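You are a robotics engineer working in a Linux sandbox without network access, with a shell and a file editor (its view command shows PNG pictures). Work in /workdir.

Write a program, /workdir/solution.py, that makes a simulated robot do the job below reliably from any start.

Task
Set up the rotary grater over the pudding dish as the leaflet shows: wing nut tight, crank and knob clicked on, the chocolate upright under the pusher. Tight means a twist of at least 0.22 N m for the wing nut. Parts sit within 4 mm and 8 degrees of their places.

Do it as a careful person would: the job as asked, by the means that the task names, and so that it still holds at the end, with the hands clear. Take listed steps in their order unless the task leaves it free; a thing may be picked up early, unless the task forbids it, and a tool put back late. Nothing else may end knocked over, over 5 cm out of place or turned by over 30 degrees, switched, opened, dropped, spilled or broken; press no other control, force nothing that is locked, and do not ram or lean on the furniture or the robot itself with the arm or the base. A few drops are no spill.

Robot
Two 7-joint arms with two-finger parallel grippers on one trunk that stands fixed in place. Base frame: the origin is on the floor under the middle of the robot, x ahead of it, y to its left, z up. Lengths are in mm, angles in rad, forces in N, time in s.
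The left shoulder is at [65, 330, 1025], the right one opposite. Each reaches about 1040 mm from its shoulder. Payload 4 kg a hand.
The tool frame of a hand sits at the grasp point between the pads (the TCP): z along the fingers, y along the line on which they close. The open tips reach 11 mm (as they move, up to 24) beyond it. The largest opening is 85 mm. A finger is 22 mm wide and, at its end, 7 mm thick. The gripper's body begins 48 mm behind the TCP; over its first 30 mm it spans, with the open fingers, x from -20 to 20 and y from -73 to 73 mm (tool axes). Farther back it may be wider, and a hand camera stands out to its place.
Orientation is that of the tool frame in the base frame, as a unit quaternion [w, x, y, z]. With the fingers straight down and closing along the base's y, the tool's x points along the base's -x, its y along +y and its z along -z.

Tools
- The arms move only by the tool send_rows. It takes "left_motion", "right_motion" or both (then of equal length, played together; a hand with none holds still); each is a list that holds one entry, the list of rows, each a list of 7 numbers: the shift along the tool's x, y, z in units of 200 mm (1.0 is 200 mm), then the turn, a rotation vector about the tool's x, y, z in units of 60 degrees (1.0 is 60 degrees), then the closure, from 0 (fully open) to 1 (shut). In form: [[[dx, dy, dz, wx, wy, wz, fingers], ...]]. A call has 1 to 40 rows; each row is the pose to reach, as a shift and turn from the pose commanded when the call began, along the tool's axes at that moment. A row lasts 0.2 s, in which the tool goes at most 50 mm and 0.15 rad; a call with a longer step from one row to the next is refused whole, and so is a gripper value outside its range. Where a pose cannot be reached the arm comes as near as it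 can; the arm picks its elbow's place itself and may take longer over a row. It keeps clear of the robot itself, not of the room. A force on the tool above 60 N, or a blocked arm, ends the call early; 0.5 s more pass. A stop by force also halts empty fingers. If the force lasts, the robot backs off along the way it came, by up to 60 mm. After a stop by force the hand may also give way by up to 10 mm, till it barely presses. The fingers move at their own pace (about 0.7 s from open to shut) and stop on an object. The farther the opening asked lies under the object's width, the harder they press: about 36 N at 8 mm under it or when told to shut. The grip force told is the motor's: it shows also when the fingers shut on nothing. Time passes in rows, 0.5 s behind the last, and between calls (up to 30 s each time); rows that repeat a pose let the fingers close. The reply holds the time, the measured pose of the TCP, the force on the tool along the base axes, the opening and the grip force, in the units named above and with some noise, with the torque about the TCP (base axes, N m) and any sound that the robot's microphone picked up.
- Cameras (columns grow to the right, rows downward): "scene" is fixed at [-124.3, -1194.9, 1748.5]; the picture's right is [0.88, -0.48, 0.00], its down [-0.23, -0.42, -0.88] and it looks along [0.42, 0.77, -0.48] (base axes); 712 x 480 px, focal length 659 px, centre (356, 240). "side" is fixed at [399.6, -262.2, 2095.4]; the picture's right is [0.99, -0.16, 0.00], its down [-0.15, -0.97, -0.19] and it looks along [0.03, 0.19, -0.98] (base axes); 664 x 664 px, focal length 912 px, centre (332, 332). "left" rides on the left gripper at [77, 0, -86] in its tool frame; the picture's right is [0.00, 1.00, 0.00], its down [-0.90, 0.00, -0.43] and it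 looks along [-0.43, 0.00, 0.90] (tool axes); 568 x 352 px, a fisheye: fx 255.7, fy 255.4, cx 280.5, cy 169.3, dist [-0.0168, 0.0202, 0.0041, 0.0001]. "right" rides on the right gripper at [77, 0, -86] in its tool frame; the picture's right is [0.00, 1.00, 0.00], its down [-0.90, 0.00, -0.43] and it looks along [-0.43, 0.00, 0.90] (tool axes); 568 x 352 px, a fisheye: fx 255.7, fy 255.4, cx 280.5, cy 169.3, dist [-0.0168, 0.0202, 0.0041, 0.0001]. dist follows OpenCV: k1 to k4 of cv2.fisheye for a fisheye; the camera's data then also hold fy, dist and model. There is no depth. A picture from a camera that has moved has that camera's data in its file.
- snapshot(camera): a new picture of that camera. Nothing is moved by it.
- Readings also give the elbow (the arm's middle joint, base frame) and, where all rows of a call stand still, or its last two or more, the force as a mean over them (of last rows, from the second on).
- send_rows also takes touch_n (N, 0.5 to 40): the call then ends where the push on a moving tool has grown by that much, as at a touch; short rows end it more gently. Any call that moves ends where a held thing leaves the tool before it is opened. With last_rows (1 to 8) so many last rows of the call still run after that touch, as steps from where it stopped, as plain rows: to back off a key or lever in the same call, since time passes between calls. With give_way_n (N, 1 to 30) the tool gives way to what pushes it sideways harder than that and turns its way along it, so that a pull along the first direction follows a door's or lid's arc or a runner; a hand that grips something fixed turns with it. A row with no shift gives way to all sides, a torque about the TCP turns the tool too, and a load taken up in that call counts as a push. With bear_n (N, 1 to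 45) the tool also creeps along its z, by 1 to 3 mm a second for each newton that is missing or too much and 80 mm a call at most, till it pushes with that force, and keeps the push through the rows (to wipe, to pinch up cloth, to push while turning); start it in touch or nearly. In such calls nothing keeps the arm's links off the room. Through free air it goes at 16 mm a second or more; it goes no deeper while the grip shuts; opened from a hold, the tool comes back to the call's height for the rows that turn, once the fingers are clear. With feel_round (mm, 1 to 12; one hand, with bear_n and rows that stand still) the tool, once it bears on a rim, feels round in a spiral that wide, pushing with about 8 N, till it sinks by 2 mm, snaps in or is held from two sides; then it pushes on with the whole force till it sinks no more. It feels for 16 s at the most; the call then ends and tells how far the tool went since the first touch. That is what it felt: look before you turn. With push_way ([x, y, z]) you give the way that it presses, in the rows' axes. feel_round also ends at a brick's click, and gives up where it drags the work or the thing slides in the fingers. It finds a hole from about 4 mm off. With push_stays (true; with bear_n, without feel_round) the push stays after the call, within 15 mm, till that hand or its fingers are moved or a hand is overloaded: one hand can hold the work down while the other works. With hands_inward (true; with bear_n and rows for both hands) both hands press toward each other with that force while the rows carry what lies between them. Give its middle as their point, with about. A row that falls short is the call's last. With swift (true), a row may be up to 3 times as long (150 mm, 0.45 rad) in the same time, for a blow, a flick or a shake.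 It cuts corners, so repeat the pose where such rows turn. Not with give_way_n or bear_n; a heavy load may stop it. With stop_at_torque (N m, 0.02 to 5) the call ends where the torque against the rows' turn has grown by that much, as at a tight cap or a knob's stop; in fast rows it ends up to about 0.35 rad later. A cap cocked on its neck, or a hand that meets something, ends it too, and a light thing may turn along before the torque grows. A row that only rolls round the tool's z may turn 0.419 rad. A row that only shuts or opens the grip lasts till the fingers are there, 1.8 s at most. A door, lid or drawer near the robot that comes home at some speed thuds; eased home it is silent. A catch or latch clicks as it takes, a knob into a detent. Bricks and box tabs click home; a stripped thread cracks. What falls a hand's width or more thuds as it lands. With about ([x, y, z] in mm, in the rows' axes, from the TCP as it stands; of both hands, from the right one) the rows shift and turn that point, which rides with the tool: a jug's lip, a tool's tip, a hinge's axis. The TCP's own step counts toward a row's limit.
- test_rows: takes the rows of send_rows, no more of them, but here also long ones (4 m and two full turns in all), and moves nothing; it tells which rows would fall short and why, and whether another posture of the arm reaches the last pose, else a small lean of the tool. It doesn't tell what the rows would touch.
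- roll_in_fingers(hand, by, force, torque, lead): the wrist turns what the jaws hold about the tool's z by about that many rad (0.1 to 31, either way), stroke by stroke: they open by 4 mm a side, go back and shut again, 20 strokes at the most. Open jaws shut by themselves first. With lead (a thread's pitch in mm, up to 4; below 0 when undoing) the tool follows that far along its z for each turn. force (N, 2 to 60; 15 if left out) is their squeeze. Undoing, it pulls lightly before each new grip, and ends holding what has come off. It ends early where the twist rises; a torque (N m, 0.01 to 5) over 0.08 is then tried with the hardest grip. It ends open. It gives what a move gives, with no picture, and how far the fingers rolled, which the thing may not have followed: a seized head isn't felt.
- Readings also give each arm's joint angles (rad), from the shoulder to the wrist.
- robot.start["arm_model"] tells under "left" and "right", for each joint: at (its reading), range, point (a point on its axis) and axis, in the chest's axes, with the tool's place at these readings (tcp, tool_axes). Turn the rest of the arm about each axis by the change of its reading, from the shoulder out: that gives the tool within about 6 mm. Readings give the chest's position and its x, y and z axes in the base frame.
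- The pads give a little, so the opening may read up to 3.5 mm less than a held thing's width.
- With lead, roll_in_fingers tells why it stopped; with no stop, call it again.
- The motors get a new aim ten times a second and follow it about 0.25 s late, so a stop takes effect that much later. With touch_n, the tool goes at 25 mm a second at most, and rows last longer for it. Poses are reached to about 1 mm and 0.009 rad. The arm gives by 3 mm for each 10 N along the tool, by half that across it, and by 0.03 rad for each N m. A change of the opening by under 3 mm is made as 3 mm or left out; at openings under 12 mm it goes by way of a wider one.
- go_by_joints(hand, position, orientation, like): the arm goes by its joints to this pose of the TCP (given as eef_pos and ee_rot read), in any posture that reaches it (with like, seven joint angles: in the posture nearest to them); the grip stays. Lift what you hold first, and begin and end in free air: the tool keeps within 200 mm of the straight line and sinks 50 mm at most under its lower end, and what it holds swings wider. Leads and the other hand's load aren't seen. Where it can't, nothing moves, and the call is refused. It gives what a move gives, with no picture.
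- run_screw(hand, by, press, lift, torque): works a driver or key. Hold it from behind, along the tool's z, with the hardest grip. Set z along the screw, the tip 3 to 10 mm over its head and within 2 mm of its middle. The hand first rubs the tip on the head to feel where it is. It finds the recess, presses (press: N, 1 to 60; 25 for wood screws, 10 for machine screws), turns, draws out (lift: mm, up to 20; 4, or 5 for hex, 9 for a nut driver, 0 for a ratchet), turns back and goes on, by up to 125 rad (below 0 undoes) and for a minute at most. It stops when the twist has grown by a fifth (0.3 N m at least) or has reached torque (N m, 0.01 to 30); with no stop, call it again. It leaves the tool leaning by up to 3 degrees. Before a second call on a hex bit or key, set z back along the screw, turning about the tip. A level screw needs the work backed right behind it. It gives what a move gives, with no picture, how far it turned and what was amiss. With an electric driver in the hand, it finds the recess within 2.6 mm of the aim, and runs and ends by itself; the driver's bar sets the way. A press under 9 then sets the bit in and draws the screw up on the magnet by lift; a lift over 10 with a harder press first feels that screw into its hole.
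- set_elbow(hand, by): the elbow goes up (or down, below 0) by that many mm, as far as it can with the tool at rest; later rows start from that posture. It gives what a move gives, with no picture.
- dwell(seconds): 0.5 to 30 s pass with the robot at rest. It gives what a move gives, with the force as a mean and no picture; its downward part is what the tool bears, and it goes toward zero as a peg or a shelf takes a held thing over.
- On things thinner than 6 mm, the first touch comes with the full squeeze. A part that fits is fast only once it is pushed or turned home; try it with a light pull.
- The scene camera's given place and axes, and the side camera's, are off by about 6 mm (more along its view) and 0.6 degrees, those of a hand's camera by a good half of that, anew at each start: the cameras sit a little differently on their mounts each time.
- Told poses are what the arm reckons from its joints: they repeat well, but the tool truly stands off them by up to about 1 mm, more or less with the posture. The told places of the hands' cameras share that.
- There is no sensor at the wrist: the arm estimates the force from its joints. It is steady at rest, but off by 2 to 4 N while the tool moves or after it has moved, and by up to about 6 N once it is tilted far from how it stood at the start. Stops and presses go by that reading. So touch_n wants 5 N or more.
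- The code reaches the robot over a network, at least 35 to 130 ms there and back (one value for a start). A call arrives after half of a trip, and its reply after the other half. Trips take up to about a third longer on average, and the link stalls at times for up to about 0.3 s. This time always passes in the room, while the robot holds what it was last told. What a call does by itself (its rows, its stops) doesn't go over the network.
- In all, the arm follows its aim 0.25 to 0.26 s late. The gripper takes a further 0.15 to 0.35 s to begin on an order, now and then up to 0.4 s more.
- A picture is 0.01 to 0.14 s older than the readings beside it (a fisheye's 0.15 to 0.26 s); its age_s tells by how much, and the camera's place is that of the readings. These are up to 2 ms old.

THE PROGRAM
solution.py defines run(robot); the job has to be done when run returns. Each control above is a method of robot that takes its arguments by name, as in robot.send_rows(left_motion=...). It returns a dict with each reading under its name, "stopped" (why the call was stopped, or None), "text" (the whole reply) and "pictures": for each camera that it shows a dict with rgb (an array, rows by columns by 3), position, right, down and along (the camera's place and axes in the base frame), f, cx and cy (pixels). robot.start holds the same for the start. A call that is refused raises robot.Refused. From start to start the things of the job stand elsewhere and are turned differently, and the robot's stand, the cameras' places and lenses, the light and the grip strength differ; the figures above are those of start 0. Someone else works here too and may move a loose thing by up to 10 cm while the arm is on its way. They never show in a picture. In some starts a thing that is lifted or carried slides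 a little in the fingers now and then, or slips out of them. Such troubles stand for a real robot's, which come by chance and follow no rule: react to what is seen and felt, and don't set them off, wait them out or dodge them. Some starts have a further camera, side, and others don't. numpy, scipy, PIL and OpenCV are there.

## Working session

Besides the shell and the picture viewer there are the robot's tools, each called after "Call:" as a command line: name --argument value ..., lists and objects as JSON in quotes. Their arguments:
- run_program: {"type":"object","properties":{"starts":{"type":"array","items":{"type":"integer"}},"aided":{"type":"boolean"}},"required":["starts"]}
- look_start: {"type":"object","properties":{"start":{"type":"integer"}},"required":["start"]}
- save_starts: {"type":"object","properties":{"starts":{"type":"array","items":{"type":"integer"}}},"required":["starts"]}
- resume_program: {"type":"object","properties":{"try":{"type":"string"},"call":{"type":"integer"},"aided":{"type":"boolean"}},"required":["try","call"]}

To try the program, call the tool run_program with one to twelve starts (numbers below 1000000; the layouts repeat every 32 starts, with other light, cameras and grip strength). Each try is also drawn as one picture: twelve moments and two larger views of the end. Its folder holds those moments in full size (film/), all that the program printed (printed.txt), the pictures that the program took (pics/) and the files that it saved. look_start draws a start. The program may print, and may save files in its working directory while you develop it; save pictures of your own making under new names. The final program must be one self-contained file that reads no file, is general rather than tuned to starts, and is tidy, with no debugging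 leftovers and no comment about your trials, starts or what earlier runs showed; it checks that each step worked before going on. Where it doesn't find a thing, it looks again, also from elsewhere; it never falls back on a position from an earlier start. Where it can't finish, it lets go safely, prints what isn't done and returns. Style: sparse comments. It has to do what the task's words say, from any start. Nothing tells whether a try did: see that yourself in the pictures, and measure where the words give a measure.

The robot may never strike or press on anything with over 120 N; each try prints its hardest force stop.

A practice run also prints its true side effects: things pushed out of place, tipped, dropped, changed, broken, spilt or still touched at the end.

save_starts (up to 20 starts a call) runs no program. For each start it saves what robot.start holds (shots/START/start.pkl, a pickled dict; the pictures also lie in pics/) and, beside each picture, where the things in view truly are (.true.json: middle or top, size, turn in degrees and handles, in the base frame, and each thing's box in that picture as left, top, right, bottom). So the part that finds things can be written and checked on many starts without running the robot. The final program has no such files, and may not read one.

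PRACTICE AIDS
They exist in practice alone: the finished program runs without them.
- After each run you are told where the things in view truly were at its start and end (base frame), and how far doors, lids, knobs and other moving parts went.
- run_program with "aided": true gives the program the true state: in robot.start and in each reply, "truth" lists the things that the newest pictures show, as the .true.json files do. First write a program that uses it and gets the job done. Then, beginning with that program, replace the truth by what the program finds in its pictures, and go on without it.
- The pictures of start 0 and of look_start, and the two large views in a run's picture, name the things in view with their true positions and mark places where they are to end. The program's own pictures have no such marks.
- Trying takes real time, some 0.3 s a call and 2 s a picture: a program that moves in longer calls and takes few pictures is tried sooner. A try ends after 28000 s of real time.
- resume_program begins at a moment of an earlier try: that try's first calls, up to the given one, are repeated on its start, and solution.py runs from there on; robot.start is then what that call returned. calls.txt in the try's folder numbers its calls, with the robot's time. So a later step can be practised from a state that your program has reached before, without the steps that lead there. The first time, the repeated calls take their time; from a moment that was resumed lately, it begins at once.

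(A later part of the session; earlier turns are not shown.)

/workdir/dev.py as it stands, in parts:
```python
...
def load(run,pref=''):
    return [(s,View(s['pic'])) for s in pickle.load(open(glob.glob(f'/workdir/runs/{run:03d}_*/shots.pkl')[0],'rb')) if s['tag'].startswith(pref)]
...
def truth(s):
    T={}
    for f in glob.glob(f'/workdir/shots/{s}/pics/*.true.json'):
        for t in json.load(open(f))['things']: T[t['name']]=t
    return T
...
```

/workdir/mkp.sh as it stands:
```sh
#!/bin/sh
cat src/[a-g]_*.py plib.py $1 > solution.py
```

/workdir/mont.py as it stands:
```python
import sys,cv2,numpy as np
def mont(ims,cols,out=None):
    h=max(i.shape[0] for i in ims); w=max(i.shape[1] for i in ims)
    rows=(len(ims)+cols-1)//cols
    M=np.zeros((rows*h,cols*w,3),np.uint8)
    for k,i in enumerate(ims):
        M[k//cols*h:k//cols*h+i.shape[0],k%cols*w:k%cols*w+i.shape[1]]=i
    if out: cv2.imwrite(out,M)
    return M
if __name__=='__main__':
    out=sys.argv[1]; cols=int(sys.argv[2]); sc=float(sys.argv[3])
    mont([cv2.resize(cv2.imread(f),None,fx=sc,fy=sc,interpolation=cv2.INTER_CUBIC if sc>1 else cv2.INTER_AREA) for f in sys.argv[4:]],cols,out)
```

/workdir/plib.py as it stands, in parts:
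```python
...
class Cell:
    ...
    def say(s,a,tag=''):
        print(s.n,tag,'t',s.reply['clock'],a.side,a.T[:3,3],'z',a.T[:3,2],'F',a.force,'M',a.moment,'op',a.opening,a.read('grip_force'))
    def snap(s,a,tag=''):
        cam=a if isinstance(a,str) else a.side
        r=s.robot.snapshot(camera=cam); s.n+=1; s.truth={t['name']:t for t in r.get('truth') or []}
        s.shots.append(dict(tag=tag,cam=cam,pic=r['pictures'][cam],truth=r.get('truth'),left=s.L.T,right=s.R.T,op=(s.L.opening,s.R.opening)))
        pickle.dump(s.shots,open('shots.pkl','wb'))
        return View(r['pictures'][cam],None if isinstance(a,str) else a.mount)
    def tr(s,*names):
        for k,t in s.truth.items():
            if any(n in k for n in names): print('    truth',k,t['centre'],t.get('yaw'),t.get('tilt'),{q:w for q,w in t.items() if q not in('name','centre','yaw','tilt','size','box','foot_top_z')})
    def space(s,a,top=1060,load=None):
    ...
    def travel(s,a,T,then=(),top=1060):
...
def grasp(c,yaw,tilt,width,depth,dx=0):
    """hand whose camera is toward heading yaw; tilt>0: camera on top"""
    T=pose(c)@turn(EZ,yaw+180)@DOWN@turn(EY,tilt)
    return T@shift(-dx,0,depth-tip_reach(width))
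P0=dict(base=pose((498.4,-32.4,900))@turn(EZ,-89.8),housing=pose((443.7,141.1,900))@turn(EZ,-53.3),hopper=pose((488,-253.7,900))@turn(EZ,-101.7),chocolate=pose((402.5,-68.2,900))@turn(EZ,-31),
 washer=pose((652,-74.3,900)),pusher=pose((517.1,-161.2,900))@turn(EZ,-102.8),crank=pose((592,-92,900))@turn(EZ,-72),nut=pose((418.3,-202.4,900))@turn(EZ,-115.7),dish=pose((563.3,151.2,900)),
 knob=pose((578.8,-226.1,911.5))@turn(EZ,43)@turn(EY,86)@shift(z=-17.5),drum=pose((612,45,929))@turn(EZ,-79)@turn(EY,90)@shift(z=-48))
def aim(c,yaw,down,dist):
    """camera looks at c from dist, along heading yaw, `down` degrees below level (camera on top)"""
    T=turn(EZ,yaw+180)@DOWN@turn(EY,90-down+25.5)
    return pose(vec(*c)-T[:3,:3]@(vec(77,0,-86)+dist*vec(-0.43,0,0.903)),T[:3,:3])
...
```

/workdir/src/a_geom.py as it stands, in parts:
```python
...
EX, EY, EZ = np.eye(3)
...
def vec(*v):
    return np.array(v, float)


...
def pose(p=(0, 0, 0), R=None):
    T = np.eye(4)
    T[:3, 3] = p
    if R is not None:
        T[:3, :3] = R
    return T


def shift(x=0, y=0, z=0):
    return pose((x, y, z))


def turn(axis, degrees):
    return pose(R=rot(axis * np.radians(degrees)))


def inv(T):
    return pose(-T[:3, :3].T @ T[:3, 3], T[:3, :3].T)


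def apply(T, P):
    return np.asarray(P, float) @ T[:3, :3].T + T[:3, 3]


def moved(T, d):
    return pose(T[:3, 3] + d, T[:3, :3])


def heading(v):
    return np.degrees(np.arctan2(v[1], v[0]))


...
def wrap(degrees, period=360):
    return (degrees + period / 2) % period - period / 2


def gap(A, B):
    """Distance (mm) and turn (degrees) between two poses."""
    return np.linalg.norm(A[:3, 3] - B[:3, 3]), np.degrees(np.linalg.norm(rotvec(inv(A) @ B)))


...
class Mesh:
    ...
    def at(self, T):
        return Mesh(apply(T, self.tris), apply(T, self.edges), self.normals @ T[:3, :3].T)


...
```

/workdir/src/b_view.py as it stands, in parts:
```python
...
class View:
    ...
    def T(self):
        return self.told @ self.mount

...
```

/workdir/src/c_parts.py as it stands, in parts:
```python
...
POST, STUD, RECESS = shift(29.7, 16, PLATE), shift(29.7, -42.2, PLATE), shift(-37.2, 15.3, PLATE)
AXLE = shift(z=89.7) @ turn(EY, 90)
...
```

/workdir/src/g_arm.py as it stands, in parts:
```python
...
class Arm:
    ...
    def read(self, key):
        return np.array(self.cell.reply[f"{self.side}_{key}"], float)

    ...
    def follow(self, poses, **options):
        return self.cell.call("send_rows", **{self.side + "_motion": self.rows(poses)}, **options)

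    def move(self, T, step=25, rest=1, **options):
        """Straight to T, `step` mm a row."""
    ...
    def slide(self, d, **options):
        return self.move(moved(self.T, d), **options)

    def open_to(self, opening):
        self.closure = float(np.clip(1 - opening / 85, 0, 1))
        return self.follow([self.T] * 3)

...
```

Call:
resume_program --try "015_start0" --call 258 --aided true

```text
start 0: the program ran to its end; ended at 448 s after 19 calls; force stops 0; side effects: gr housing is still touched; picture: runs/016_start0/film.png
truly, at the start (base frame, mm): grater base middle [499.0, -32.0, 927.0], turned -90.0 degrees; grater housing middle [428.0, 128.0, 965.0], turned -53.0 degrees; thick washer middle [652.0, -74.0, 904.0], turned -180.0 degrees; pudding dish middle [564.0, 151.0, 918.0], turned -103.0 degrees; grater drum middle [612.0, 45.0, 929.0], turned -87.0 degrees; grater hopper middle [489.0, -254.0, 920.0], turned -102.0 degrees; chocolate chunk middle [403.0, -68.0, 915.0], turned -31.0 degrees; grater pusher middle [517.0, -161.0, 928.0], turned -103.0 degrees; wing nut middle [419.0, -202.0, 909.0], turned -116.0 degrees; grater crank middle [600.0, -114.0, 915.0], turned -72.0 degrees; crank knob middle [579.0, -226.0, 912.0], turned -137.0 degrees; drum rest middle [612.0, 48.0, 906.0], turned -79.0 degrees; fridge door middle [311.0, 531.0, 1262.0], turned to 0.0 degrees (shut 0.0, open 112.0)
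truly, at the end (base frame, mm): grater base middle [509.0, -35.0, 927.0], turned -92.0 degrees; grater housing middle [502.0, -68.0, 983.0], turned -93.0 degrees; thick washer middle [466.0, -64.0, 929.0], turned 142.0 degrees; pudding dish middle [564.0, 151.0, 918.0], turned -103.0 degrees; grater drum middle [612.0, 45.0, 929.0], turned -87.0 degrees; grater hopper middle [489.0, -254.0, 920.0], turned -102.0 degrees; chocolate chunk middle [403.0, -68.0, 915.0], turned -31.0 degrees; grater pusher middle [517.0, -161.0, 928.0], turned -103.0 degrees; wing nut middle [466.0, -64.0, 943.0], turned -53.0 degrees; grater crank middle [600.0, -114.0, 915.0], turned -72.0 degrees; crank knob middle [579.0, -226.0, 912.0], turned -137.0 degrees; drum rest middle [612.0, 48.0, 906.0], turned -79.0 degrees; top left drawer unit drawer middle [578.0, -42.0, 780.0], slid to 0.0 (shut 0.0, open 470.0); fridge door middle [311.0, 531.0, 1262.0], turned to 0.0 degrees (shut 0.0, open 112.0); grater leaflet middle [795.0, -52.0, 1033.0], turned -91.0 degrees; second left drawer unit drawer middle [578.0, -42.0, 636.0], slid to 0.0 (shut 0.0, open 470.0)
truly, parts that move: fridge door turns from 0 (shut) to 112 (open) degrees: 0 at the start, 0 to 0 on the way, 0 at the end; top left drawer unit drawer slides from 0 (shut) to 470 (open) mm: 0 at the start, 0 to 0 on the way, 0 at the end; second left drawer unit drawer slides from 0 (shut) to 470 (open) mm: 0 at the start, 0 to 0 on the way, 0 at the end
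    truth grater base [499.0, -32.0, 927.0] -90.0 0 {}
    truth wing nut [457.0, -62.0, 943.0] -27.0 0 {}
2 -49 t 438.1 right [450.4 -54.9 962.8] z [ 0.32 -0.36 -0.88] F [-6.3  2.5  2.9] M [-0.04 -0.26  0.29] op 14.9 36.3
    truth grater base [499.0, -32.0, 927.0] -90.0 0 {}
    truth wing nut [457.0, -62.0, 943.0] -31.0 0 {}
4 -53 t 439.2 right [450.7 -54.6 962.7] z [ 0.29 -0.38 -0.88] F [-4.2  3.3  2. ] M [-0.13 -0.29  0.23] op 14.9 35.9
    truth grater base [499.0, -32.0, 927.0] -90.0 0 {}
    truth wing nut [457.0, -62.0, 943.0] -35.0 0 {}
6 -57 t 440.2 right [451.2 -54.3 962.7] z [ 0.26 -0.4  -0.88] F [-6.9  0.3  1.7] M [ 0.26 -0.45  0.16] op 14.9 35.5
    truth grater base [499.0, -32.0, 927.0] -90.0 0 {}
    truth wing nut [457.0, -62.0, 943.0] -39.0 0 {}
8 -61 t 441.3 right [452.  -53.8 962.6] z [ 0.23 -0.42 -0.88] F [-5.5  1.4  0.1] M [ 0.19 -0.2   0.2 ] op 14.9 35.6
    truth grater base [499.0, -32.0, 927.0] -90.0 0 {}
    truth wing nut [457.0, -62.0, 943.0] -42.0 0 {}
10 -65 t 442.4 right [452.5 -53.5 962.6] z [ 0.2  -0.44 -0.88] F [-5.2  4.4  1. ] M [-0.11 -0.23  0.1 ] op 14.9 35.6
    truth grater base [499.0, -32.0, 927.0] -90.0 0 {}
    truth wing nut [457.0, -62.0, 943.0] -46.0 0 {}
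12 -68 t 443.5 right [453.  -53.1 962.5] z [ 0.18 -0.45 -0.87] F [-4.9  2.8  0.9] M [-0.23 -0.21  0.36] op 14.9 35.9
    truth grater base [499.0, -32.0, 927.0] -90.0 0 {}
    truth wing nut [457.0, -62.0, 943.0] -50.0 0 {}
14 -70 t 444.6 right [453.8 -51.4 962.4] z [ 0.17 -0.48 -0.86] F [-5.   4.4  0.6] M [-0.55 -0.63  1.03] op 14.9 35.5
    truth grater base [500.0, -32.0, 927.0] -91.0 0 {}
    truth wing nut [457.0, -61.0, 943.0] -52.0 0 {}
16 -73 t 445.7 right [456.1 -48.3 962.4] z [ 0.15 -0.49 -0.86] F [ 0.2 12.1  2.4] M [-1.08 -0.11  1.07] op 14.9 35.6
    truth grater base [503.0, -31.0, 927.0] -94.0 0 {}
    truth wing nut [459.0, -58.0, 943.0] -56.0 0 {}
18 open -76.9 t 447.8 right [452.3 -51.1 959.9] z [ 0.11 -0.47 -0.87] F [-8.9  7.3 -1.9] M [-0.46 -0.11  0.54] op 47.2 0.1
    truth grater base [509.0, -35.0, 927.0] -92.0 0 {}
    truth wing nut [466.0, -64.0, 943.0] -53.0 0 {}
```

```bash
cd /workdir; cat > p5.py <<'E'
def run(robot):
    c=Cell(robot); R,L=c.R,c.L
    axis=vec(456.4,-62.2,940)
    def swing(deg,dz=0,**kw):
        T0=R.T; n=int(abs(deg)/5)+1
        return R.follow([moved(pose(axis)@turn(EZ,deg*k/n)@pose(-axis)@T0,EZ*dz*k/n) for k in range(1,n+1)],**kw)
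    def head(): return heading(R.T[:3,2])
    def st(tag):
        c.snap(R,'s'); b,n=c.truth['grater base'],c.truth['wing nut']
        print(tag,f'h {head():.1f}','nut',n['yaw'],n['centre'][2],'base',b['yaw'],b['centre'][:2],'F',R.force,'M',R.moment,'op',R.opening)
        return n['yaw'],b['yaw']
    psi,b=st('start')
    for k in range(6):
        R.open_to(46)
        opts=[wrap(psi-f,180) for f in (0,80,70,60,50,40)]; h0=max(h for h in opts if h<56)
        R.move(grasp((*axis[:2],934.5),head(),40,16,-2,-7.5)); swing(h0-head()); R.move(grasp((*axis[:2],934.5),h0,40,16,-2,-7.5)); st('set'); R.open_to(0); st('grip')
        while head()>-48:
            swing(-10); psi,b=st('  ')
            if abs(b+90)>3: 
                R.open_to(46); st('open'); return
E
./mkp.sh p5.py
```

```text
(no output)
```

Call:
resume_program --try "015_start0" --call 253 --aided true

```text
start 0: the program ran to its end; ended at 529 s after 117 calls; force stops 0; side effects: gr nut is still touched; picture: runs/017_start0/film.png
truly, at the start (base frame, mm): grater base middle [499.0, -32.0, 927.0], turned -90.0 degrees; grater housing middle [428.0, 128.0, 965.0], turned -53.0 degrees; thick washer middle [652.0, -74.0, 904.0], turned -180.0 degrees; pudding dish middle [564.0, 151.0, 918.0], turned -103.0 degrees; grater drum middle [612.0, 45.0, 929.0], turned -87.0 degrees; grater hopper middle [489.0, -254.0, 920.0], turned -102.0 degrees; chocolate chunk middle [403.0, -68.0, 915.0], turned -31.0 degrees; grater pusher middle [517.0, -161.0, 928.0], turned -103.0 degrees; wing nut middle [419.0, -202.0, 909.0], turned -116.0 degrees; grater crank middle [600.0, -114.0, 915.0], turned -72.0 degrees; crank knob middle [579.0, -226.0, 912.0], turned -137.0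 degrees; drum rest middle [612.0, 48.0, 906.0], turned -79.0 degrees; fridge door middle [311.0, 531.0, 1262.0], turned to 0.0 degrees (shut 0.0, open 112.0)
truly, at the end (base frame, mm): grater base middle [499.0, -32.0, 927.0], turned -90.0 degrees; grater housing middle [492.0, -64.0, 983.0], turned -90.0 degrees; thick washer middle [456.0, -62.0, 929.0], turned 144.0 degrees; pudding dish middle [564.0, 151.0, 918.0], turned -103.0 degrees; grater drum middle [612.0, 45.0, 929.0], turned -87.0 degrees; grater hopper middle [489.0, -254.0, 920.0], turned -102.0 degrees; chocolate chunk middle [403.0, -68.0, 915.0], turned -31.0 degrees; grater pusher middle [517.0, -161.0, 928.0], turned -103.0 degrees; wing nut middle [457.0, -62.0, 942.0], turned 151.0 degrees; grater crank middle [600.0, -114.0, 915.0], turned -72.0 degrees; crank knob middle [579.0, -226.0, 912.0], turned -137.0 degrees; drum rest middle [612.0, 48.0, 906.0], turned -79.0 degrees; top left drawer unit drawer middle [578.0, -42.0, 780.0], slid to 0.0 (shut 0.0, open 470.0); fridge door middle [311.0, 531.0, 1262.0], turned to 0.0 degrees (shut 0.0, open 112.0); grater leaflet middle [795.0, -52.0, 1033.0], turned -91.0 degrees; second left drawer unit drawer middle [578.0, -42.0, 636.0], slid to 0.0 (shut 0.0, open 470.0)
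truly, parts that move: fridge door turns from 0 (shut) to 112 (open) degrees: 0 at the start, 0 to 0 on the way, 0 at the end; top left drawer unit drawer slides from 0 (shut) to 470 (open) mm: 0 at the start, 0 to 0 on the way, 0 at the end; second left drawer unit drawer slides from 0 (shut) to 470 (open) mm: 0 at the start, 0 to 0 on the way, 0 at the end
-32.0] F [-1.2  2.2  1.6] M [-0.28  0.02 -0.2 ] op 46.5
grip h 29.9 nut -150.0 942.0 base -90.0 [499.0, -32.0] F [-0.8  2.4  2. ] M [-0.24  0.15 -0.13] op 15.8
   h 20.0 nut -150.0 942.0 base -90.0 [499.0, -32.0] F [ 0.7 -0.7  3.2] M [0.12 0.45 0.36] op 15.5
   h 10.5 nut -150.0 942.0 base -90.0 [499.0, -32.0] F [1.4 1.9 0.3] M [ 0.13 -0.02  0.2 ] op 14.9
   h 0.5 nut -159.0 942.0 base -90.0 [499.0, -32.0] F [-1.1 -1.4  0.9] M [0.35 0.05 0.41] op 15.2
   h -9.2 nut -168.0 942.0 base -90.0 [499.0, -32.0] F [-0.5  0.1  0.2] M [0.02 0.02 0.43] op 15.2
   h -18.8 nut -177.0 942.0 base -90.0 [499.0, -32.0] F [-3.4 -1.8  0.9] M [ 0.24 -0.36  0.87] op 15.2
   h -29.0 nut 173.0 942.0 base -90.0 [499.0, -32.0] F [-3.3 -1.3  0.2] M [-0.01 -0.43  0.72] op 15.5
   h -38.6 nut 164.0 942.0 base -90.0 [499.0, -32.0] F [-4.2 -3.   0.1] M [ 0.21 -0.42  1.14] op 15.5
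   h -48.4 nut 157.0 942.0 base -90.0 [499.0, -32.0] F [-6.5 -2.5  0.9] M [ 0.14 -0.19  1.21] op 16.5
set h -23.4 nut 156.0 942.0 base -90.0 [499.0, -32.0] F [-0.5  0.6  1.1] M [0.   0.09 0.09] op 45.9
grip h -23.1 nut 156.0 942.0 base -90.0 [499.0, -32.0] F [-2.4  0.5 -0.2] M [ 0.21 -0.35  0.21] op 15.8
   h -33.0 nut 156.0 942.0 base -90.0 [499.0, -32.0] F [-0.2  2.1  0.4] M [ 0.14 -0.25  0.11] op 15.5
   h -43.2 nut 156.0 942.0 base -90.0 [499.0, -32.0] F [-0.8  2.   3.1] M [ 0.28 -0.16  0.18] op 15.2
   h -51.9 nut 154.0 942.0 base -90.0 [499.0, -32.0] F [-3.7 -1.6  3.2] M [ 0.05 -0.19  1.  ] op 16.8
set h -25.7 nut 154.0 942.0 base -90.0 [499.0, -32.0] F [-1.4  0.5 -0.1] M [ 0.03 -0.07  0.08] op 45.9
grip h -25.8 nut 154.0 942.0 base -90.0 [499.0, -32.0] F [ 0.4  1.6 -0.4] M [ 0.03 -0.04  0.02] op 15.8
   h -35.7 nut 154.0 942.0 base -90.0 [499.0, -32.0] F [-2.8  2.4  0. ] M [ 0.06 -0.26  0.34] op 15.5
   h -46.2 nut 154.0 942.0 base -90.0 [499.0, -32.0] F [-4.7  0.8  1.1] M [ 0.28 -0.12  0.44] op 14.9
   h -54.3 nut 153.0 942.0 base -90.0 [499.0, -32.0] F [-9.1 -0.1  1.1] M [-0.04 -0.42  1.17] op 17.2
set h -26.6 nut 152.0 942.0 base -90.0 [499.0, -32.0] F [-3.4 -1.6  1.2] M [ 0.29 -0.24  0.46] op 46.9
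grip h -26.6 nut 152.0 942.0 base -90.0 [499.0, -32.0] F [-1.8  0.5  2.3] M [ 0.32 -0.18  0.39] op 15.8
   h -36.8 nut 152.0 942.0 base -90.0 [499.0, -32.0] F [-2.   3.   0.6] M [ 0.15 -0.21  0.38] op 15.5
   h -46.7 nut 152.0 942.0 base -90.0 [499.0, -32.0] F [-5.   2.4  0.8] M [ 0.25 -0.49  0.61] op 15.2
   h -55.3 nut 151.0 942.0 base -90.0 [499.0, -32.0] F [-7.7  0.8  0.8] M [-0.25 -0.27  1.27] op 17.2
```

```bash
cd /workdir; cut -c1-200 runs/017_start0/printed.txt | head -70
```

```text
start h -45.0 nut 49.0 943.0 base -90.0 [499.0, -32.0] F [-0.1 -3.5  3.5] M [ 0.22 -0.43  0.27] op 34.0
set h 48.6 nut 49.0 943.0 base -90.0 [499.0, -32.0] F [-0.7  2.6  0.9] M [-0.03 -0.15 -0.04] op 45.5
grip h 49.2 nut 49.0 943.0 base -90.0 [499.0, -32.0] F [ 0.7 -0.4  2.8] M [0.25 0.05 0.13] op 15.8
   h 39.5 nut 39.0 943.0 base -90.0 [499.0, -32.0] F [0.1 1.2 3. ] M [0.06 0.17 0.19] op 15.8
   h 29.4 nut 29.0 943.0 base -90.0 [499.0, -32.0] F [0.4 0.5 3.2] M [0.29 0.25 0.19] op 15.8
   h 19.1 nut 20.0 943.0 base -90.0 [499.0, -32.0] F [-0.1  0.4  0.5] M [0.3  0.24 0.25] op 15.8
   h 9.3 nut 10.0 943.0 base -90.0 [499.0, -32.0] F [ 1.1 -1.2  1. ] M [0.36 0.35 0.21] op 15.8
   h -0.8 nut 0.0 943.0 base -90.0 [499.0, -32.0] F [-1.5  1.3  1.4] M [0.18 0.05 0.02] op 15.8
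   h -10.9 nut -10.0 943.0 base -90.0 [499.0, -32.0] F [-0.1  0.5  1.3] M [0.13 0.12 0.09] op 15.8
   h -21.1 nut -20.0 943.0 base -90.0 [499.0, -32.0] F [-3.2 -0.5  1.1] M [ 0.36 -0.22  0.35] op 15.8
   h -31.0 nut -29.0 943.0 base -90.0 [499.0, -32.0] F [-1.6 -1.1  1. ] M [ 0.26 -0.21  0.33] op 15.8
   h -41.0 nut -39.0 943.0 base -90.0 [499.0, -32.0] F [-4.9 -1.6  2. ] M [ 0.55 -0.19  0.35] op 15.8
   h -50.9 nut -49.0 943.0 base -90.0 [499.0, -32.0] F [-5.9  1.3 -0.2] M [ 0.01 -0.51  0.29] op 15.8
set h 51.1 nut -49.0 943.0 base -90.0 [499.0, -32.0] F [-1.   1.3  2.6] M [-0.02  0.03 -0.05] op 45.9
grip h 51.6 nut -49.0 943.0 base -90.0 [499.0, -32.0] F [0.8 2.6 2.9] M [-0.13  0.17  0.02] op 34.0
   h 41.9 nut -59.0 943.0 base -90.0 [499.0, -32.0] F [1.7 0.4 4. ] M [0.21 0.17 0.19] op 34.0
   h 31.7 nut -70.0 942.0 base -90.0 [499.0, -32.0] F [-0.2  0.6  3.5] M [0.19 0.12 0.1 ] op 34.0
   h 22.1 nut -79.0 942.0 base -90.0 [499.0, -32.0] F [1.  1.1 2. ] M [0.22 0.16 0.05] op 34.0
   h 11.5 nut -90.0 942.0 base -90.0 [499.0, -32.0] F [ 0.1 -0.9  1.7] M [0.51 0.05 0.42] op 34.0
   h 1.8 nut -100.0 942.0 base -90.0 [499.0, -32.0] F [-0.4 -1.2  2.1] M [0.45 0.14 0.28] op 34.0
   h -8.2 nut -110.0 942.0 base -90.0 [499.0, -32.0] F [-1.4  1.6  3.4] M [ 0.3  -0.13  0.13] op 34.0
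   h -18.2 nut -120.0 942.0 base -90.0 [499.0, -32.0] F [-3.9  0.6 -0.2] M [ 0.25 -0.62  0.3 ] op 34.0
   h -28.2 nut -130.0 942.0 base -90.0 [499.0, -32.0] F [-1.6 -0.2  1. ] M [ 0.21 -0.08  0.16] op 34.0
   h -38.3 nut -140.0 942.0 base -90.0 [499.0, -32.0] F [-2.3 -1.   0.8] M [ 0.21 -0.17  0.42] op 34.0
   h -48.2 nut -150.0 942.0 base -90.0 [499.0, -32.0] F [-5.6  0.   0.3] M [ 0.   -0.69  0.47] op 34.0
set h 29.9 nut -150.0 942.0 base -90.0 [499.0, -32.0] F [-1.2  2.2  1.6] M [-0.28  0.02 -0.2 ] op 46.5
grip h 29.9 nut -150.0 942.0 base -90.0 [499.0, -32.0] F [-0.8  2.4  2. ] M [-0.24  0.15 -0.13] op 15.8
   h 20.0 nut -150.0 942.0 base -90.0 [499.0, -32.0] F [ 0.7 -0.7  3.2] M [0.12 0.45 0.36] op 15.5
   h 10.5 nut -150.0 942.0 base -90.0 [499.0, -32.0] F [1.4 1.9 0.3] M [ 0.13 -0.02  0.2 ] op 14.9
   h 0.5 nut -159.0 942.0 base -90.0 [499.0, -32.0] F [-1.1 -1.4  0.9] M [0.35 0.05 0.41] op 15.2
   h -9.2 nut -168.0 942.0 base -90.0 [499.0, -32.0] F [-0.5  0.1  0.2] M [0.02 0.02 0.43] op 15.2
   h -18.8 nut -177.0 942.0 base -90.0 [499.0, -32.0] F [-3.4 -1.8  0.9] M [ 0.24 -0.36  0.87] op 15.2
   h -29.0 nut 173.0 942.0 base -90.0 [499.0, -32.0] F [-3.3 -1.3  0.2] M [-0.01 -0.43  0.72] op 15.5
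   h -38.6 nut 164.0 942.0 base -90.0 [499.0, -32.0] F [-4.2 -3.   0.1] M [ 0.21 -0.42  1.14] op 15.5
   h -48.4 nut 157.0 942.0 base -90.0 [499.0, -32.0] F [-6.5 -2.5  0.9] M [ 0.14 -0.19  1.21] op 16.5
set h -23.4 nut 156.0 942.0 base -90.0 [499.0, -32.0] F [-0.5  0.6  1.1] M [0.   0.09 0.09] op 45.9
grip h -23.1 nut 156.0 942.0 base -90.0 [499.0, -32.0] F [-2.4  0.5 -0.2] M [ 0.21 -0.35  0.21] op 15.8
   h -33.0 nut 156.0 942.0 base -90.0 [499.0, -32.0] F [-0.2  2.1  0.4] M [ 0.14 -0.25  0.11] op 15.5
   h -43.2 nut 156.0 942.0 base -90.0 [499.0, -32.0] F [-0.8  2.   3.1] M [ 0.28 -0.16  0.18] op 15.2
   h -51.9 nut 154.0 942.0 base -90.0 [499.0, -32.0] F [-3.7 -1.6  3.2] M [ 0.05 -0.19  1.  ] op 16.8
set h -25.7 nut 154.0 942.0 base -90.0 [499.0, -32.0] F [-1.4  0.5 -0.1] M [ 0.03 -0.07  0.08] op 45.9
grip h -25.8 nut 154.0 942.0 base -90.0 [499.0, -32.0] F [ 0.4  1.6 -0.4] M [ 0.03 -0.04  0.02] op 15.8
   h -35.7 nut 154.0 942.0 base -90.0 [499.0, -32.0] F [-2.8  2.4  0. ] M [ 0.06 -0.26  0.34] op 15.5
   h -46.2 nut 154.0 942.0 base -90.0 [499.0, -32.0] F [-4.7  0.8  1.1] M [ 0.28 -0.12  0.44] op 14.9
   h -54.3 nut 153.0 942.0 base -90.0 [499.0, -32.0] F [-9.1 -0.1  1.1] M [-0.04 -0.42  1.17] op 17.2
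set h -26.6 nut 152.0 942.0 base -90.0 [499.0, -32.0] F [-3.4 -1.6  1.2] M [ 0.29 -0.24  0.46] op 46.9
grip h -26.6 nut 152.0 942.0 base -90.0 [499.0, -32.0] F [-1.8  0.5  2.3] M [ 0.32 -0.18  0.39] op 15.8
   h -36.8 nut 152.0 942.0 base -90.0 [499.0, -32.0] F [-2.   3.   0.6] M [ 0.15 -0.21  0.38] op 15.5
   h -46.7 nut 152.0 942.0 base -90.0 [499.0, -32.0] F [-5.   2.4  0.8] M [ 0.25 -0.49  0.61] op 15.2
   h -55.3 nut 151.0 942.0 base -90.0 [499.0, -32.0] F [-7.7  0.8  0.8] M [-0.25 -0.27  1.27] op 17.2
```

```bash
cd /workdir
cat > p6.py <<'E'
def run(robot):
    c=Cell(robot); R,L=c.R,c.L
    B=P0['base']; H=B@POST; c.at.update(housing=H,washer=B@STUD@shift(z=6.6),nut=B@STUD@shift(z=14.6)@turn(EZ,240))
    R.move(pose(vec(456.4,-62.2,940))@turn(EZ,25)@pose(-vec(456.4,-62.2,940))@R.T); R.open_to(46); R.slide(-R.T[:3,2]*80)
    c.travel(R,grasp((380,-330,1100),90,20,85,11))
    D=P0['drum']
    G=grasp(apply(D,(0,0,6)),-79,5,52.6,9)
    c.travel(L,moved(G,EZ*70),[G]); L.open_to(72); c.snap(L,'dpre'); L.move(G,step=8); c.say(L,'at'); c.snap(L,'dat'); L.open_to(0); c.say(L,'grip'); c.snap(L,'dgrip')
    held=inv(L.T)@D; L.holds,L.held='drum',held
    L.slide(EZ*90,step=15); c.say(L,'lift'); c.snap(L,'dlift'); c.tr('drum')
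    seat=H@AXLE@shift(z=-46.5)
    k=min(range(360),key=lambda k:gap(seat@turn(EZ,k),D)[1]); seat=seat@turn(EZ,k)
    goal=seat@inv(held); way=seat[:3,2]
    c.travel(L,moved(goal,-way*88),[goal]); c.snap(L,'dhover'); c.tr('drum','housing'); print('want',apply(seat,(0,0,48-88)))
    L.move(moved(goal,-way*60)); L.move(moved(goal,-way*60),rest=2); c.snap(L,'dhover2'); c.tr('drum'); print('want',apply(seat,(0,0,48-60)))
    for k in range(18):
        L.slide(way*4,step=4); c.say(L,f'in{k} {(L.T[:3,3]-goal[:3,3])@way:.1f}')
        if -L.force@way>8: break
    c.snap(L,'din'); c.tr('drum','base','housing'); c.snap(R,'din')
E
./mkp.sh p6.py; tail -2 runs/017_start0/calls.txt
```

```text
369 528.5 s send_rows
370 528.6 s snapshot
```

Call:
resume_program --try "017_start0" --call 369 --aided true

```text
start 0: the program ran to its end; ended at 589 s after 46 calls; force stops 0; side effects: gr drum is still touched; picture: runs/018_start0/film.png
truly, at the start (base frame, mm): grater base middle [499.0, -32.0, 927.0], turned -90.0 degrees; grater housing middle [428.0, 128.0, 965.0], turned -53.0 degrees; thick washer middle [652.0, -74.0, 904.0], turned -180.0 degrees; pudding dish middle [564.0, 151.0, 918.0], turned -103.0 degrees; grater drum middle [612.0, 45.0, 929.0], turned -87.0 degrees; grater hopper middle [489.0, -254.0, 920.0], turned -102.0 degrees; chocolate chunk middle [403.0, -68.0, 915.0], turned -31.0 degrees; grater pusher middle [517.0, -161.0, 928.0], turned -103.0 degrees; wing nut middle [419.0, -202.0, 909.0], turned -116.0 degrees; grater crank middle [600.0, -114.0, 915.0], turned -72.0 degrees; crank knob middle [579.0, -226.0, 912.0], turned -137.0 degrees; drum rest middle [612.0, 48.0, 906.0], turned -79.0 degrees; fridge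 door middle [311.0, 531.0, 1262.0], turned to 0.0 degrees (shut 0.0, open 112.0)
truly, at the end (base frame, mm): grater base middle [499.0, -32.0, 927.0], turned -90.0 degrees; grater housing middle [492.0, -64.0, 983.0], turned -90.0 degrees; thick washer middle [456.0, -62.0, 929.0], turned 144.0 degrees; pudding dish middle [564.0, 151.0, 918.0], turned -103.0 degrees; grater drum middle [515.0, -63.0, 1008.0], turned 151.0 degrees; grater hopper middle [489.0, -254.0, 920.0], turned -102.0 degrees; chocolate chunk middle [403.0, -68.0, 915.0], turned -31.0 degrees; grater pusher middle [517.0, -161.0, 928.0], turned -103.0 degrees; wing nut middle [457.0, -62.0, 942.0], turned 151.0 degrees; grater crank middle [600.0, -114.0, 915.0], turned -72.0 degrees; crank knob middle [579.0, -226.0, 912.0], turned -137.0 degrees; drum rest middle [612.0, 48.0, 906.0], turned -79.0 degrees; top left drawer unit drawer middle [578.0, -42.0, 780.0], slid to 0.0 (shut 0.0, open 470.0); front left knob middle [443.0, -524.0, 921.0], turned to 0.0 degrees (shut 0.0, open 160.0); grater leaflet middle [795.0, -52.0, 1033.0], turned -91.0 degrees; small burner cap middle [569.0, -452.0, 931.0], turned -90.0 degrees
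truly, parts that move: fridge door turns from 0 (shut) to 112 (open) degrees: 0 at the start, 0 to 0 on the way, 0 at the end; top left drawer unit drawer slides from 0 (shut) to 470 (open) mm: 0 at the start, 0 to 0 on the way, 0 at the end; second left drawer unit drawer slides from 0 (shut) to 470 (open) mm: 0 at the start, 0 to 0 on the way, 0 at the end; front left knob turns from 0 (shut) to 160 (open) degrees: 0 at the start, 0 to 0 on the way, 0 at the end; back left knob turns from 0 (shut) to 160 (open) degrees: 0 at the start, 0 to 0 on the way, 0 at the end
 -64.0, 983.0] -90.0 0 {}
    truth grater drum [514.0, 24.0, 1007.0] -34.0 90 {}
    truth drum rest [612.0, 48.0, 906.0] -79.0 0 {}
want [ 514.2    24.46 1007.7 ]
    truth grater drum [515.0, -4.0, 1008.0] -7.0 90 {}
    truth drum rest [612.0, 48.0, 906.0] -79.0 0 {}
want [ 514.3    -3.54 1007.7 ]
29 in0 -56.5 t 571.9 left [ 514.6   35.2 1019.2] z [ 0.   -0.09 -1.  ] F [-0.5  1.7  1. ] M [-0.14  0.07  0.06] op 52.8 36.1
30 in1 -52.1 t 573.1 left [ 514.7   30.8 1019.5] z [ 0.   -0.09 -1.  ] F [ 0.4 -0.1 -0.4] M [0.05 0.16 0.14] op 52.8 35.6
31 in2 -48.6 t 574.2 left [ 514.6   27.3 1019.4] z [ 0.   -0.09 -1.  ] F [-1.   1.2 -1.1] M [-0.24 -0.1   0.23] op 52.8 35.8
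32 in3 -44.1 t 575.4 left [ 514.3   22.8 1019.4] z [ 0.   -0.09 -1.  ] F [-0.4  0.1 -1.5] M [0.02 0.2  0.16] op 52.8 35.6
33 in4 -39.6 t 576.6 left [ 514.5   18.3 1019. ] z [ 0.   -0.09 -1.  ] F [-0.5  0.4  0.4] M [0.01 0.03 0.08] op 52.8 35.6
34 in5 -35.9 t 577.8 left [ 514.3   14.6 1019.8] z [ 0.   -0.09 -1.  ] F [-0.7  0.9 -0.7] M [0.07 0.09 0.09] op 52.8 36.3
35 in6 -31.3 t 578.8 left [ 514.6   10.  1019.3] z [-0.   -0.09 -1.  ] F [-1.5  2.6 -1.1] M [-0.21  0.   -0.05] op 52.8 36.0
36 in7 -28.0 t 580.0 left [ 514.6    6.7 1019.2] z [-0.  -0.1 -1. ] F [-4.8  2.4  0.8] M [-0.04 -0.17 -0.03] op 52.8 35.8
37 in8 -23.8 t 581.2 left [ 514.6    2.5 1019.2] z [-0.  -0.1 -1. ] F [-5.   2.2  0.9] M [-0.14 -0.29 -0.05] op 52.8 35.5
38 in9 -20.6 t 582.4 left [ 514.7   -0.7 1019. ] z [-0.  -0.1 -1. ] F [-3.1  0.7  0.5] M [ 0.09  0.06 -0.13] op 52.8 35.5
39 in10 -18.9 t 583.6 left [ 514.6   -2.4 1019.5] z [-0.   -0.09 -1.  ] F [-6.2  6.1  1.5] M [ 0.09 -0.17 -0.4 ] op 52.8 35.5
40 in11 -11.7 t 584.6 left [ 514.8   -9.6 1019.4] z [-0.  -0.1 -1. ] F [-3.7  0.8 -0.4] M [-0.02 -0.27  0.06] op 52.8 35.7
41 in12 -8.5 t 585.6 left [ 514.5  -12.8 1019.5] z [-0.   -0.09 -1.  ] F [-5.4  0.7  0.6] M [ 0.12 -0.16 -0.02] op 52.8 35.5
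42 in13 -3.9 t 586.8 left [ 514.8  -17.4 1019.5] z [-0.  -0.1 -1. ] F [-2.7 -0.1 -1.6] M [ 0.06  0.09 -0.12] op 52.8 36.0
43 in14 -0.7 t 588.0 left [ 514.6  -20.6 1019.3] z [-0.   -0.09 -1.  ] F [-2.7  3.6  0.1] M [-0.15  0.29 -0.27] op 52.8 35.5
44 in15 -0.6 t 589.1 left [ 514.9  -20.7 1019.3] z [-0.01 -0.09 -1.  ] F [-5.  10.4  0.7] M [-0.15  0.31 -0.49] op 52.8 36.1
    truth grater base [499.0, -32.0, 927.0] -90.0 0 {}
    truth grater housing [492.0, -64.0, 983.0] -90.0 0 {}
    truth grater drum [515.0, -63.0, 1008.0] 151.0 90 {}
    truth drum rest [612.0, 48.0, 906.0] -79.0 0 {}
```

```bash
cd /workdir; cat > p7.py <<'E'
def run(robot):
    c=Cell(robot); R,L=c.R,c.L
    B=P0['base']; H=B@POST; c.at.update(housing=H,washer=B@STUD@shift(z=6.6),nut=B@STUD@shift(z=14.6)@turn(EZ,240),drum=H@AXLE@shift(z=-46.5))
    way=H[:3,0]
    L.slide(-way*1.5); L.open_to(72); L.slide(EZ*90); c.snap(L,'after'); c.tr('drum')
    c.travel(L,grasp((380,100,1200),-90,30,85,11))
    K=P0['crank']
    G=grasp(apply(K,(0,0,1.5)),-72,20,25,-2,-5)@turn(EZ,180)
    c.travel(R,moved(G,EZ*90),[G]); R.open_to(45); c.snap(R,'cpre'); R.move(moved(G,EZ*15)); R.move(G,step=5); c.say(R,'at'); c.snap(R,'cat'); R.open_to(0); c.say(R,'grip'); c.snap(R,'cgrip')
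    held=inv(R.T)@K; R.holds,R.held='crank',held
    R.slide(EZ*150,step=15); c.say(R,'lift'); c.snap(R,'clift'); c.tr('crank')
    seat=H@AXLE@shift(z=34)
    goal=seat@inv(held)
    c.travel(R,moved(goal,way*60+EZ*100),[goal]); c.tr('crank')
    c.travel(L,aim(apply(seat,(0,0,60))+EZ*90,-80,35,200)); c.snap(L,'socket')
    c.travel(L,grasp((380,100,1200),-90,30,85,11))
    R.move(moved(goal,way*40)); c.snap(R,'chover'); c.tr('crank','drum'); print('want',apply(seat,(23.5,0,55)))
    R.move(moved(goal,way*20)); R.move(moved(goal,way*20),rest=2); c.snap(R,'chover2'); c.tr('crank','drum'); print('want',apply(seat,(23.5,0,35)))
    for k in range(7):
        R.slide(-way*2.5,step=4); c.say(R,f'in{k} {(R.T[:3,3]-goal[:3,3])@way:.1f}'); c.snap(R,'cin'); c.tr('crank','drum')
        if R.force@way>8: break
E
sed -i "s/if any(n in k for n in names): print/if any(k.endswith(n) for n in names): print/" plib.py
./mkp.sh p7.py; tail -4 runs/018_start0/calls.txt
```

```text
412 588.0 s send_rows
413 589.1 s send_rows
414 589.2 s snapshot
415 589.4 s snapshot
```

Call:
resume_program --try "018_start0" --call 413 --aided true

```text
start 0: the program crashed; ended at 603 s after 10 calls; force stops 0; side effects: none; picture: runs/019_start0/film.png
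truly, at the start (base frame, mm): grater base middle [499.0, -32.0, 927.0], turned -90.0 degrees; grater housing middle [428.0, 128.0, 965.0], turned -53.0 degrees; thick washer middle [652.0, -74.0, 904.0], turned -180.0 degrees; pudding dish middle [564.0, 151.0, 918.0], turned -103.0 degrees; grater drum middle [612.0, 45.0, 929.0], turned -87.0 degrees; grater hopper middle [489.0, -254.0, 920.0], turned -102.0 degrees; chocolate chunk middle [403.0, -68.0, 915.0], turned -31.0 degrees; grater pusher middle [517.0, -161.0, 928.0], turned -103.0 degrees; wing nut middle [419.0, -202.0, 909.0], turned -116.0 degrees; grater crank middle [600.0, -114.0, 915.0], turned -72.0 degrees; crank knob middle [579.0, -226.0, 912.0], turned -137.0 degrees; drum rest middle [612.0, 48.0, 906.0], turned -79.0 degrees; fridge door middle [311.0, 531.0, 1262.0], turned to 0.0 degrees (shut 0.0, open 112.0)
truly, at the end (base frame, mm): grater base middle [499.0, -32.0, 927.0], turned -90.0 degrees; grater housing middle [492.0, -64.0, 983.0], turned -90.0 degrees; thick washer middle [456.0, -62.0, 929.0], turned 144.0 degrees; pudding dish middle [564.0, 151.0, 918.0], turned -103.0 degrees; grater drum middle [515.0, -63.0, 1007.0], turned -43.0 degrees; grater hopper middle [489.0, -254.0, 920.0], turned -102.0 degrees; chocolate chunk middle [403.0, -68.0, 915.0], turned -31.0 degrees; grater pusher middle [517.0, -161.0, 928.0], turned -103.0 degrees; wing nut middle [457.0, -62.0, 942.0], turned 151.0 degrees; grater crank middle [600.0, -114.0, 915.0], turned -72.0 degrees; crank knob middle [579.0, -226.0, 912.0], turned -137.0 degrees; small burner cap middle [569.0, -452.0, 931.0], turned -90.0 degrees; small burner crown middle [569.0, -452.0, 923.0], turned -90.0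 degrees; pan support middle [569.0, -452.0, 931.0], turned -90.0 degrees; drum rest middle [612.0, 48.0, 906.0], turned -79.0 degrees; grater leaflet middle [795.0, -52.0, 1033.0], turned -91.0 degrees
truly, parts that move: fridge door turns from 0 (shut) to 112 (open) degrees: 0 at the start, 0 to 0 on the way, 0 at the end; top left drawer unit drawer slides from 0 (shut) to 470 (open) mm: 0 at the start, 0 to 0 on the way, 0 at the end; second left drawer unit drawer slides from 0 (shut) to 470 (open) mm: 0 at the start, 0 to 0 on the way, 0 at the end; front left knob turns from 0 (shut) to 160 (open) degrees: 0 at the start, 0 to 0 on the way, 0 at the end; back left knob turns from 0 (shut) to 160 (open) degrees: 0 at the start, 0 to 0 on the way, 0 at the end
g outside); the commanded pose is now the measured one']
  ! 6 go_by_joints stopped (left hand): the arm was blocked (forearm on something outside); the commanded pose is now the measured one ['the left forearm leant on something, up to 57 N', 'hardest press of base, trunk or arm so far: 57 N', 'stopped (left hand): the arm was blocked (forearm on something outside); the commanded pose is now the measured one']
  ! 7 send_rows stopped in row 2 (left hand): the arm was blocked (forearm on something outside); the commanded pose is now the measured one ['the left forearm leant on something, up to 36 N', 'hardest press of base, trunk or arm so far: 57 N', 'stopped in row 2 (left hand): the arm was blocked (forearm on something outside); the commanded pose is now the measured one']
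   posture [ 0.6   0.76 -0.    0.87  0.33  1.61  1.28] slack 0.44 clear [-38.21]
   route 2 [50.]
  ! 8 go_by_joints None ['the left forearm leant on something, up to 12 N', 'hardest press of base, trunk or arm so far: 57 N']
  ! 9 go_by_joints None ['the left forearm leant on something, up to 12 N', 'hardest press of base, trunk or arm so far: 57 N']
Traceback (most recent call last):
  File "solution.py", line 750, in run
    c.travel(R,moved(G,EZ*90),[G]); R.open_to(45); c.snap(R,'cpre'); R.move(moved(G,EZ*15)); R.move(G,step=5); c.say(R,'at'); c.snap(R,'cat'); R.open_to(0); c.say(R,'grip'); c.snap(R,'cgrip')
    ~~~~~~~~^^^^^^^^^^^^^^^^^^^^^^
  File "solution.py", line 725, in travel
    a.hop(p0+(p1-p0)*k/n, T if p1 is path[-1] and k==n else None)
    ~~~~~^^^^^^^^^^^^^^^^^^^^^^^^^^^^^^^^^^^^^^^^^^^^^^^^^^^^^^^^
  File "solution.py", line 671, in hop
    return self.cell.call("go_by_joints", hand=self.side, position=T[:3, 3].tolist(), orientation=quaternion(T), like=q.tolist())
           ~~~~~~~~~~~~~~^^^^^^^^^^^^^^^^^^^^^^^^^^^^^^^^^^^^^^^^^^^^^^^^^^^^^^^^^^^^^^^^^^^^^^^^^^^^^^^^^^^^^^^^^^^^^^^^^^^^^^^^
  File "solution.py", line 689, in call
    s.reply=getattr(s.robot,name)(**kw); s.n+=1
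            ~~~~~~~~~~~~~~~~~~~~~^^^^^^
Refused: it found no way there; nothing moved
```

```bash
cd /workdir; cut -c1-200 runs/019_start0/printed.txt | head -36;  python - <<'E'
exec(open('dev.py').read())
L=load(19); print([s['tag'] for s,v in L])
mont([v.pic['rgb'][...,::-1] for s,v in L[1:8]+L[-2:]],3,'v/a.png')
E
```

```text
    truth grater drum [515.0, -63.0, 1007.0] -43.0 90 {}
   posture [ 0.23  0.04 -0.    1.46 -0.51  1.52  1.34] slack 0.52 clear [-89.56]
   route 2 [47.61]
  ! 5 go_by_joints stopped (left hand): the arm was blocked (forearm on something outside); the commanded pose is now the measured one ['the left forearm leant on something, up to 18 N', 'stopped (lef
  ! 6 go_by_joints stopped (left hand): the arm was blocked (forearm on something outside); the commanded pose is now the measured one ['the left forearm leant on something, up to 57 N', 'hardest pres
  ! 7 send_rows stopped in row 2 (left hand): the arm was blocked (forearm on something outside); the commanded pose is now the measured one ['the left forearm leant on something, up to 36 N', 'hardes
   posture [ 0.6   0.76 -0.    0.87  0.33  1.61  1.28] slack 0.44 clear [-38.21]
   route 2 [50.]
  ! 8 go_by_joints None ['the left forearm leant on something, up to 12 N', 'hardest press of base, trunk or arm so far: 57 N']
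  ! 9 go_by_joints None ['the left forearm leant on something, up to 12 N', 'hardest press of base, trunk or arm so far: 57 N']
Traceback (most recent call last):
  File "solution.py", line 750, in run
    c.travel(R,moved(G,EZ*90),[G]); R.open_to(45); c.snap(R,'cpre'); R.move(moved(G,EZ*15)); R.move(G,step=5); c.say(R,'at'); c.snap(R,'cat'); R.open_to(0); c.say(R,'grip'); c.snap(R,'cgrip')
    ~~~~~~~~^^^^^^^^^^^^^^^^^^^^^^
  File "solution.py", line 725, in travel
    a.hop(p0+(p1-p0)*k/n, T if p1 is path[-1] and k==n else None)
    ~~~~~^^^^^^^^^^^^^^^^^^^^^^^^^^^^^^^^^^^^^^^^^^^^^^^^^^^^^^^^
  File "solution.py", line 671, in hop
    return self.cell.call("go_by_joints", hand=self.side, position=T[:3, 3].tolist(), orientation=quaternion(T), like=q.tolist())
           ~~~~~~~~~~~~~~^^^^^^^^^^^^^^^^^^^^^^^^^^^^^^^^^^^^^^^^^^^^^^^^^^^^^^^^^^^^^^^^^^^^^^^^^^^^^^^^^^^^^^^^^^^^^^^^^^^^^^^^
  File "solution.py", line 689, in call
    s.reply=getattr(s.robot,name)(**kw); s.n+=1
            ~~~~~~~~~~~~~~~~~~~~~^^^^^^
Refused: it found no way there; nothing moved
['after']
```

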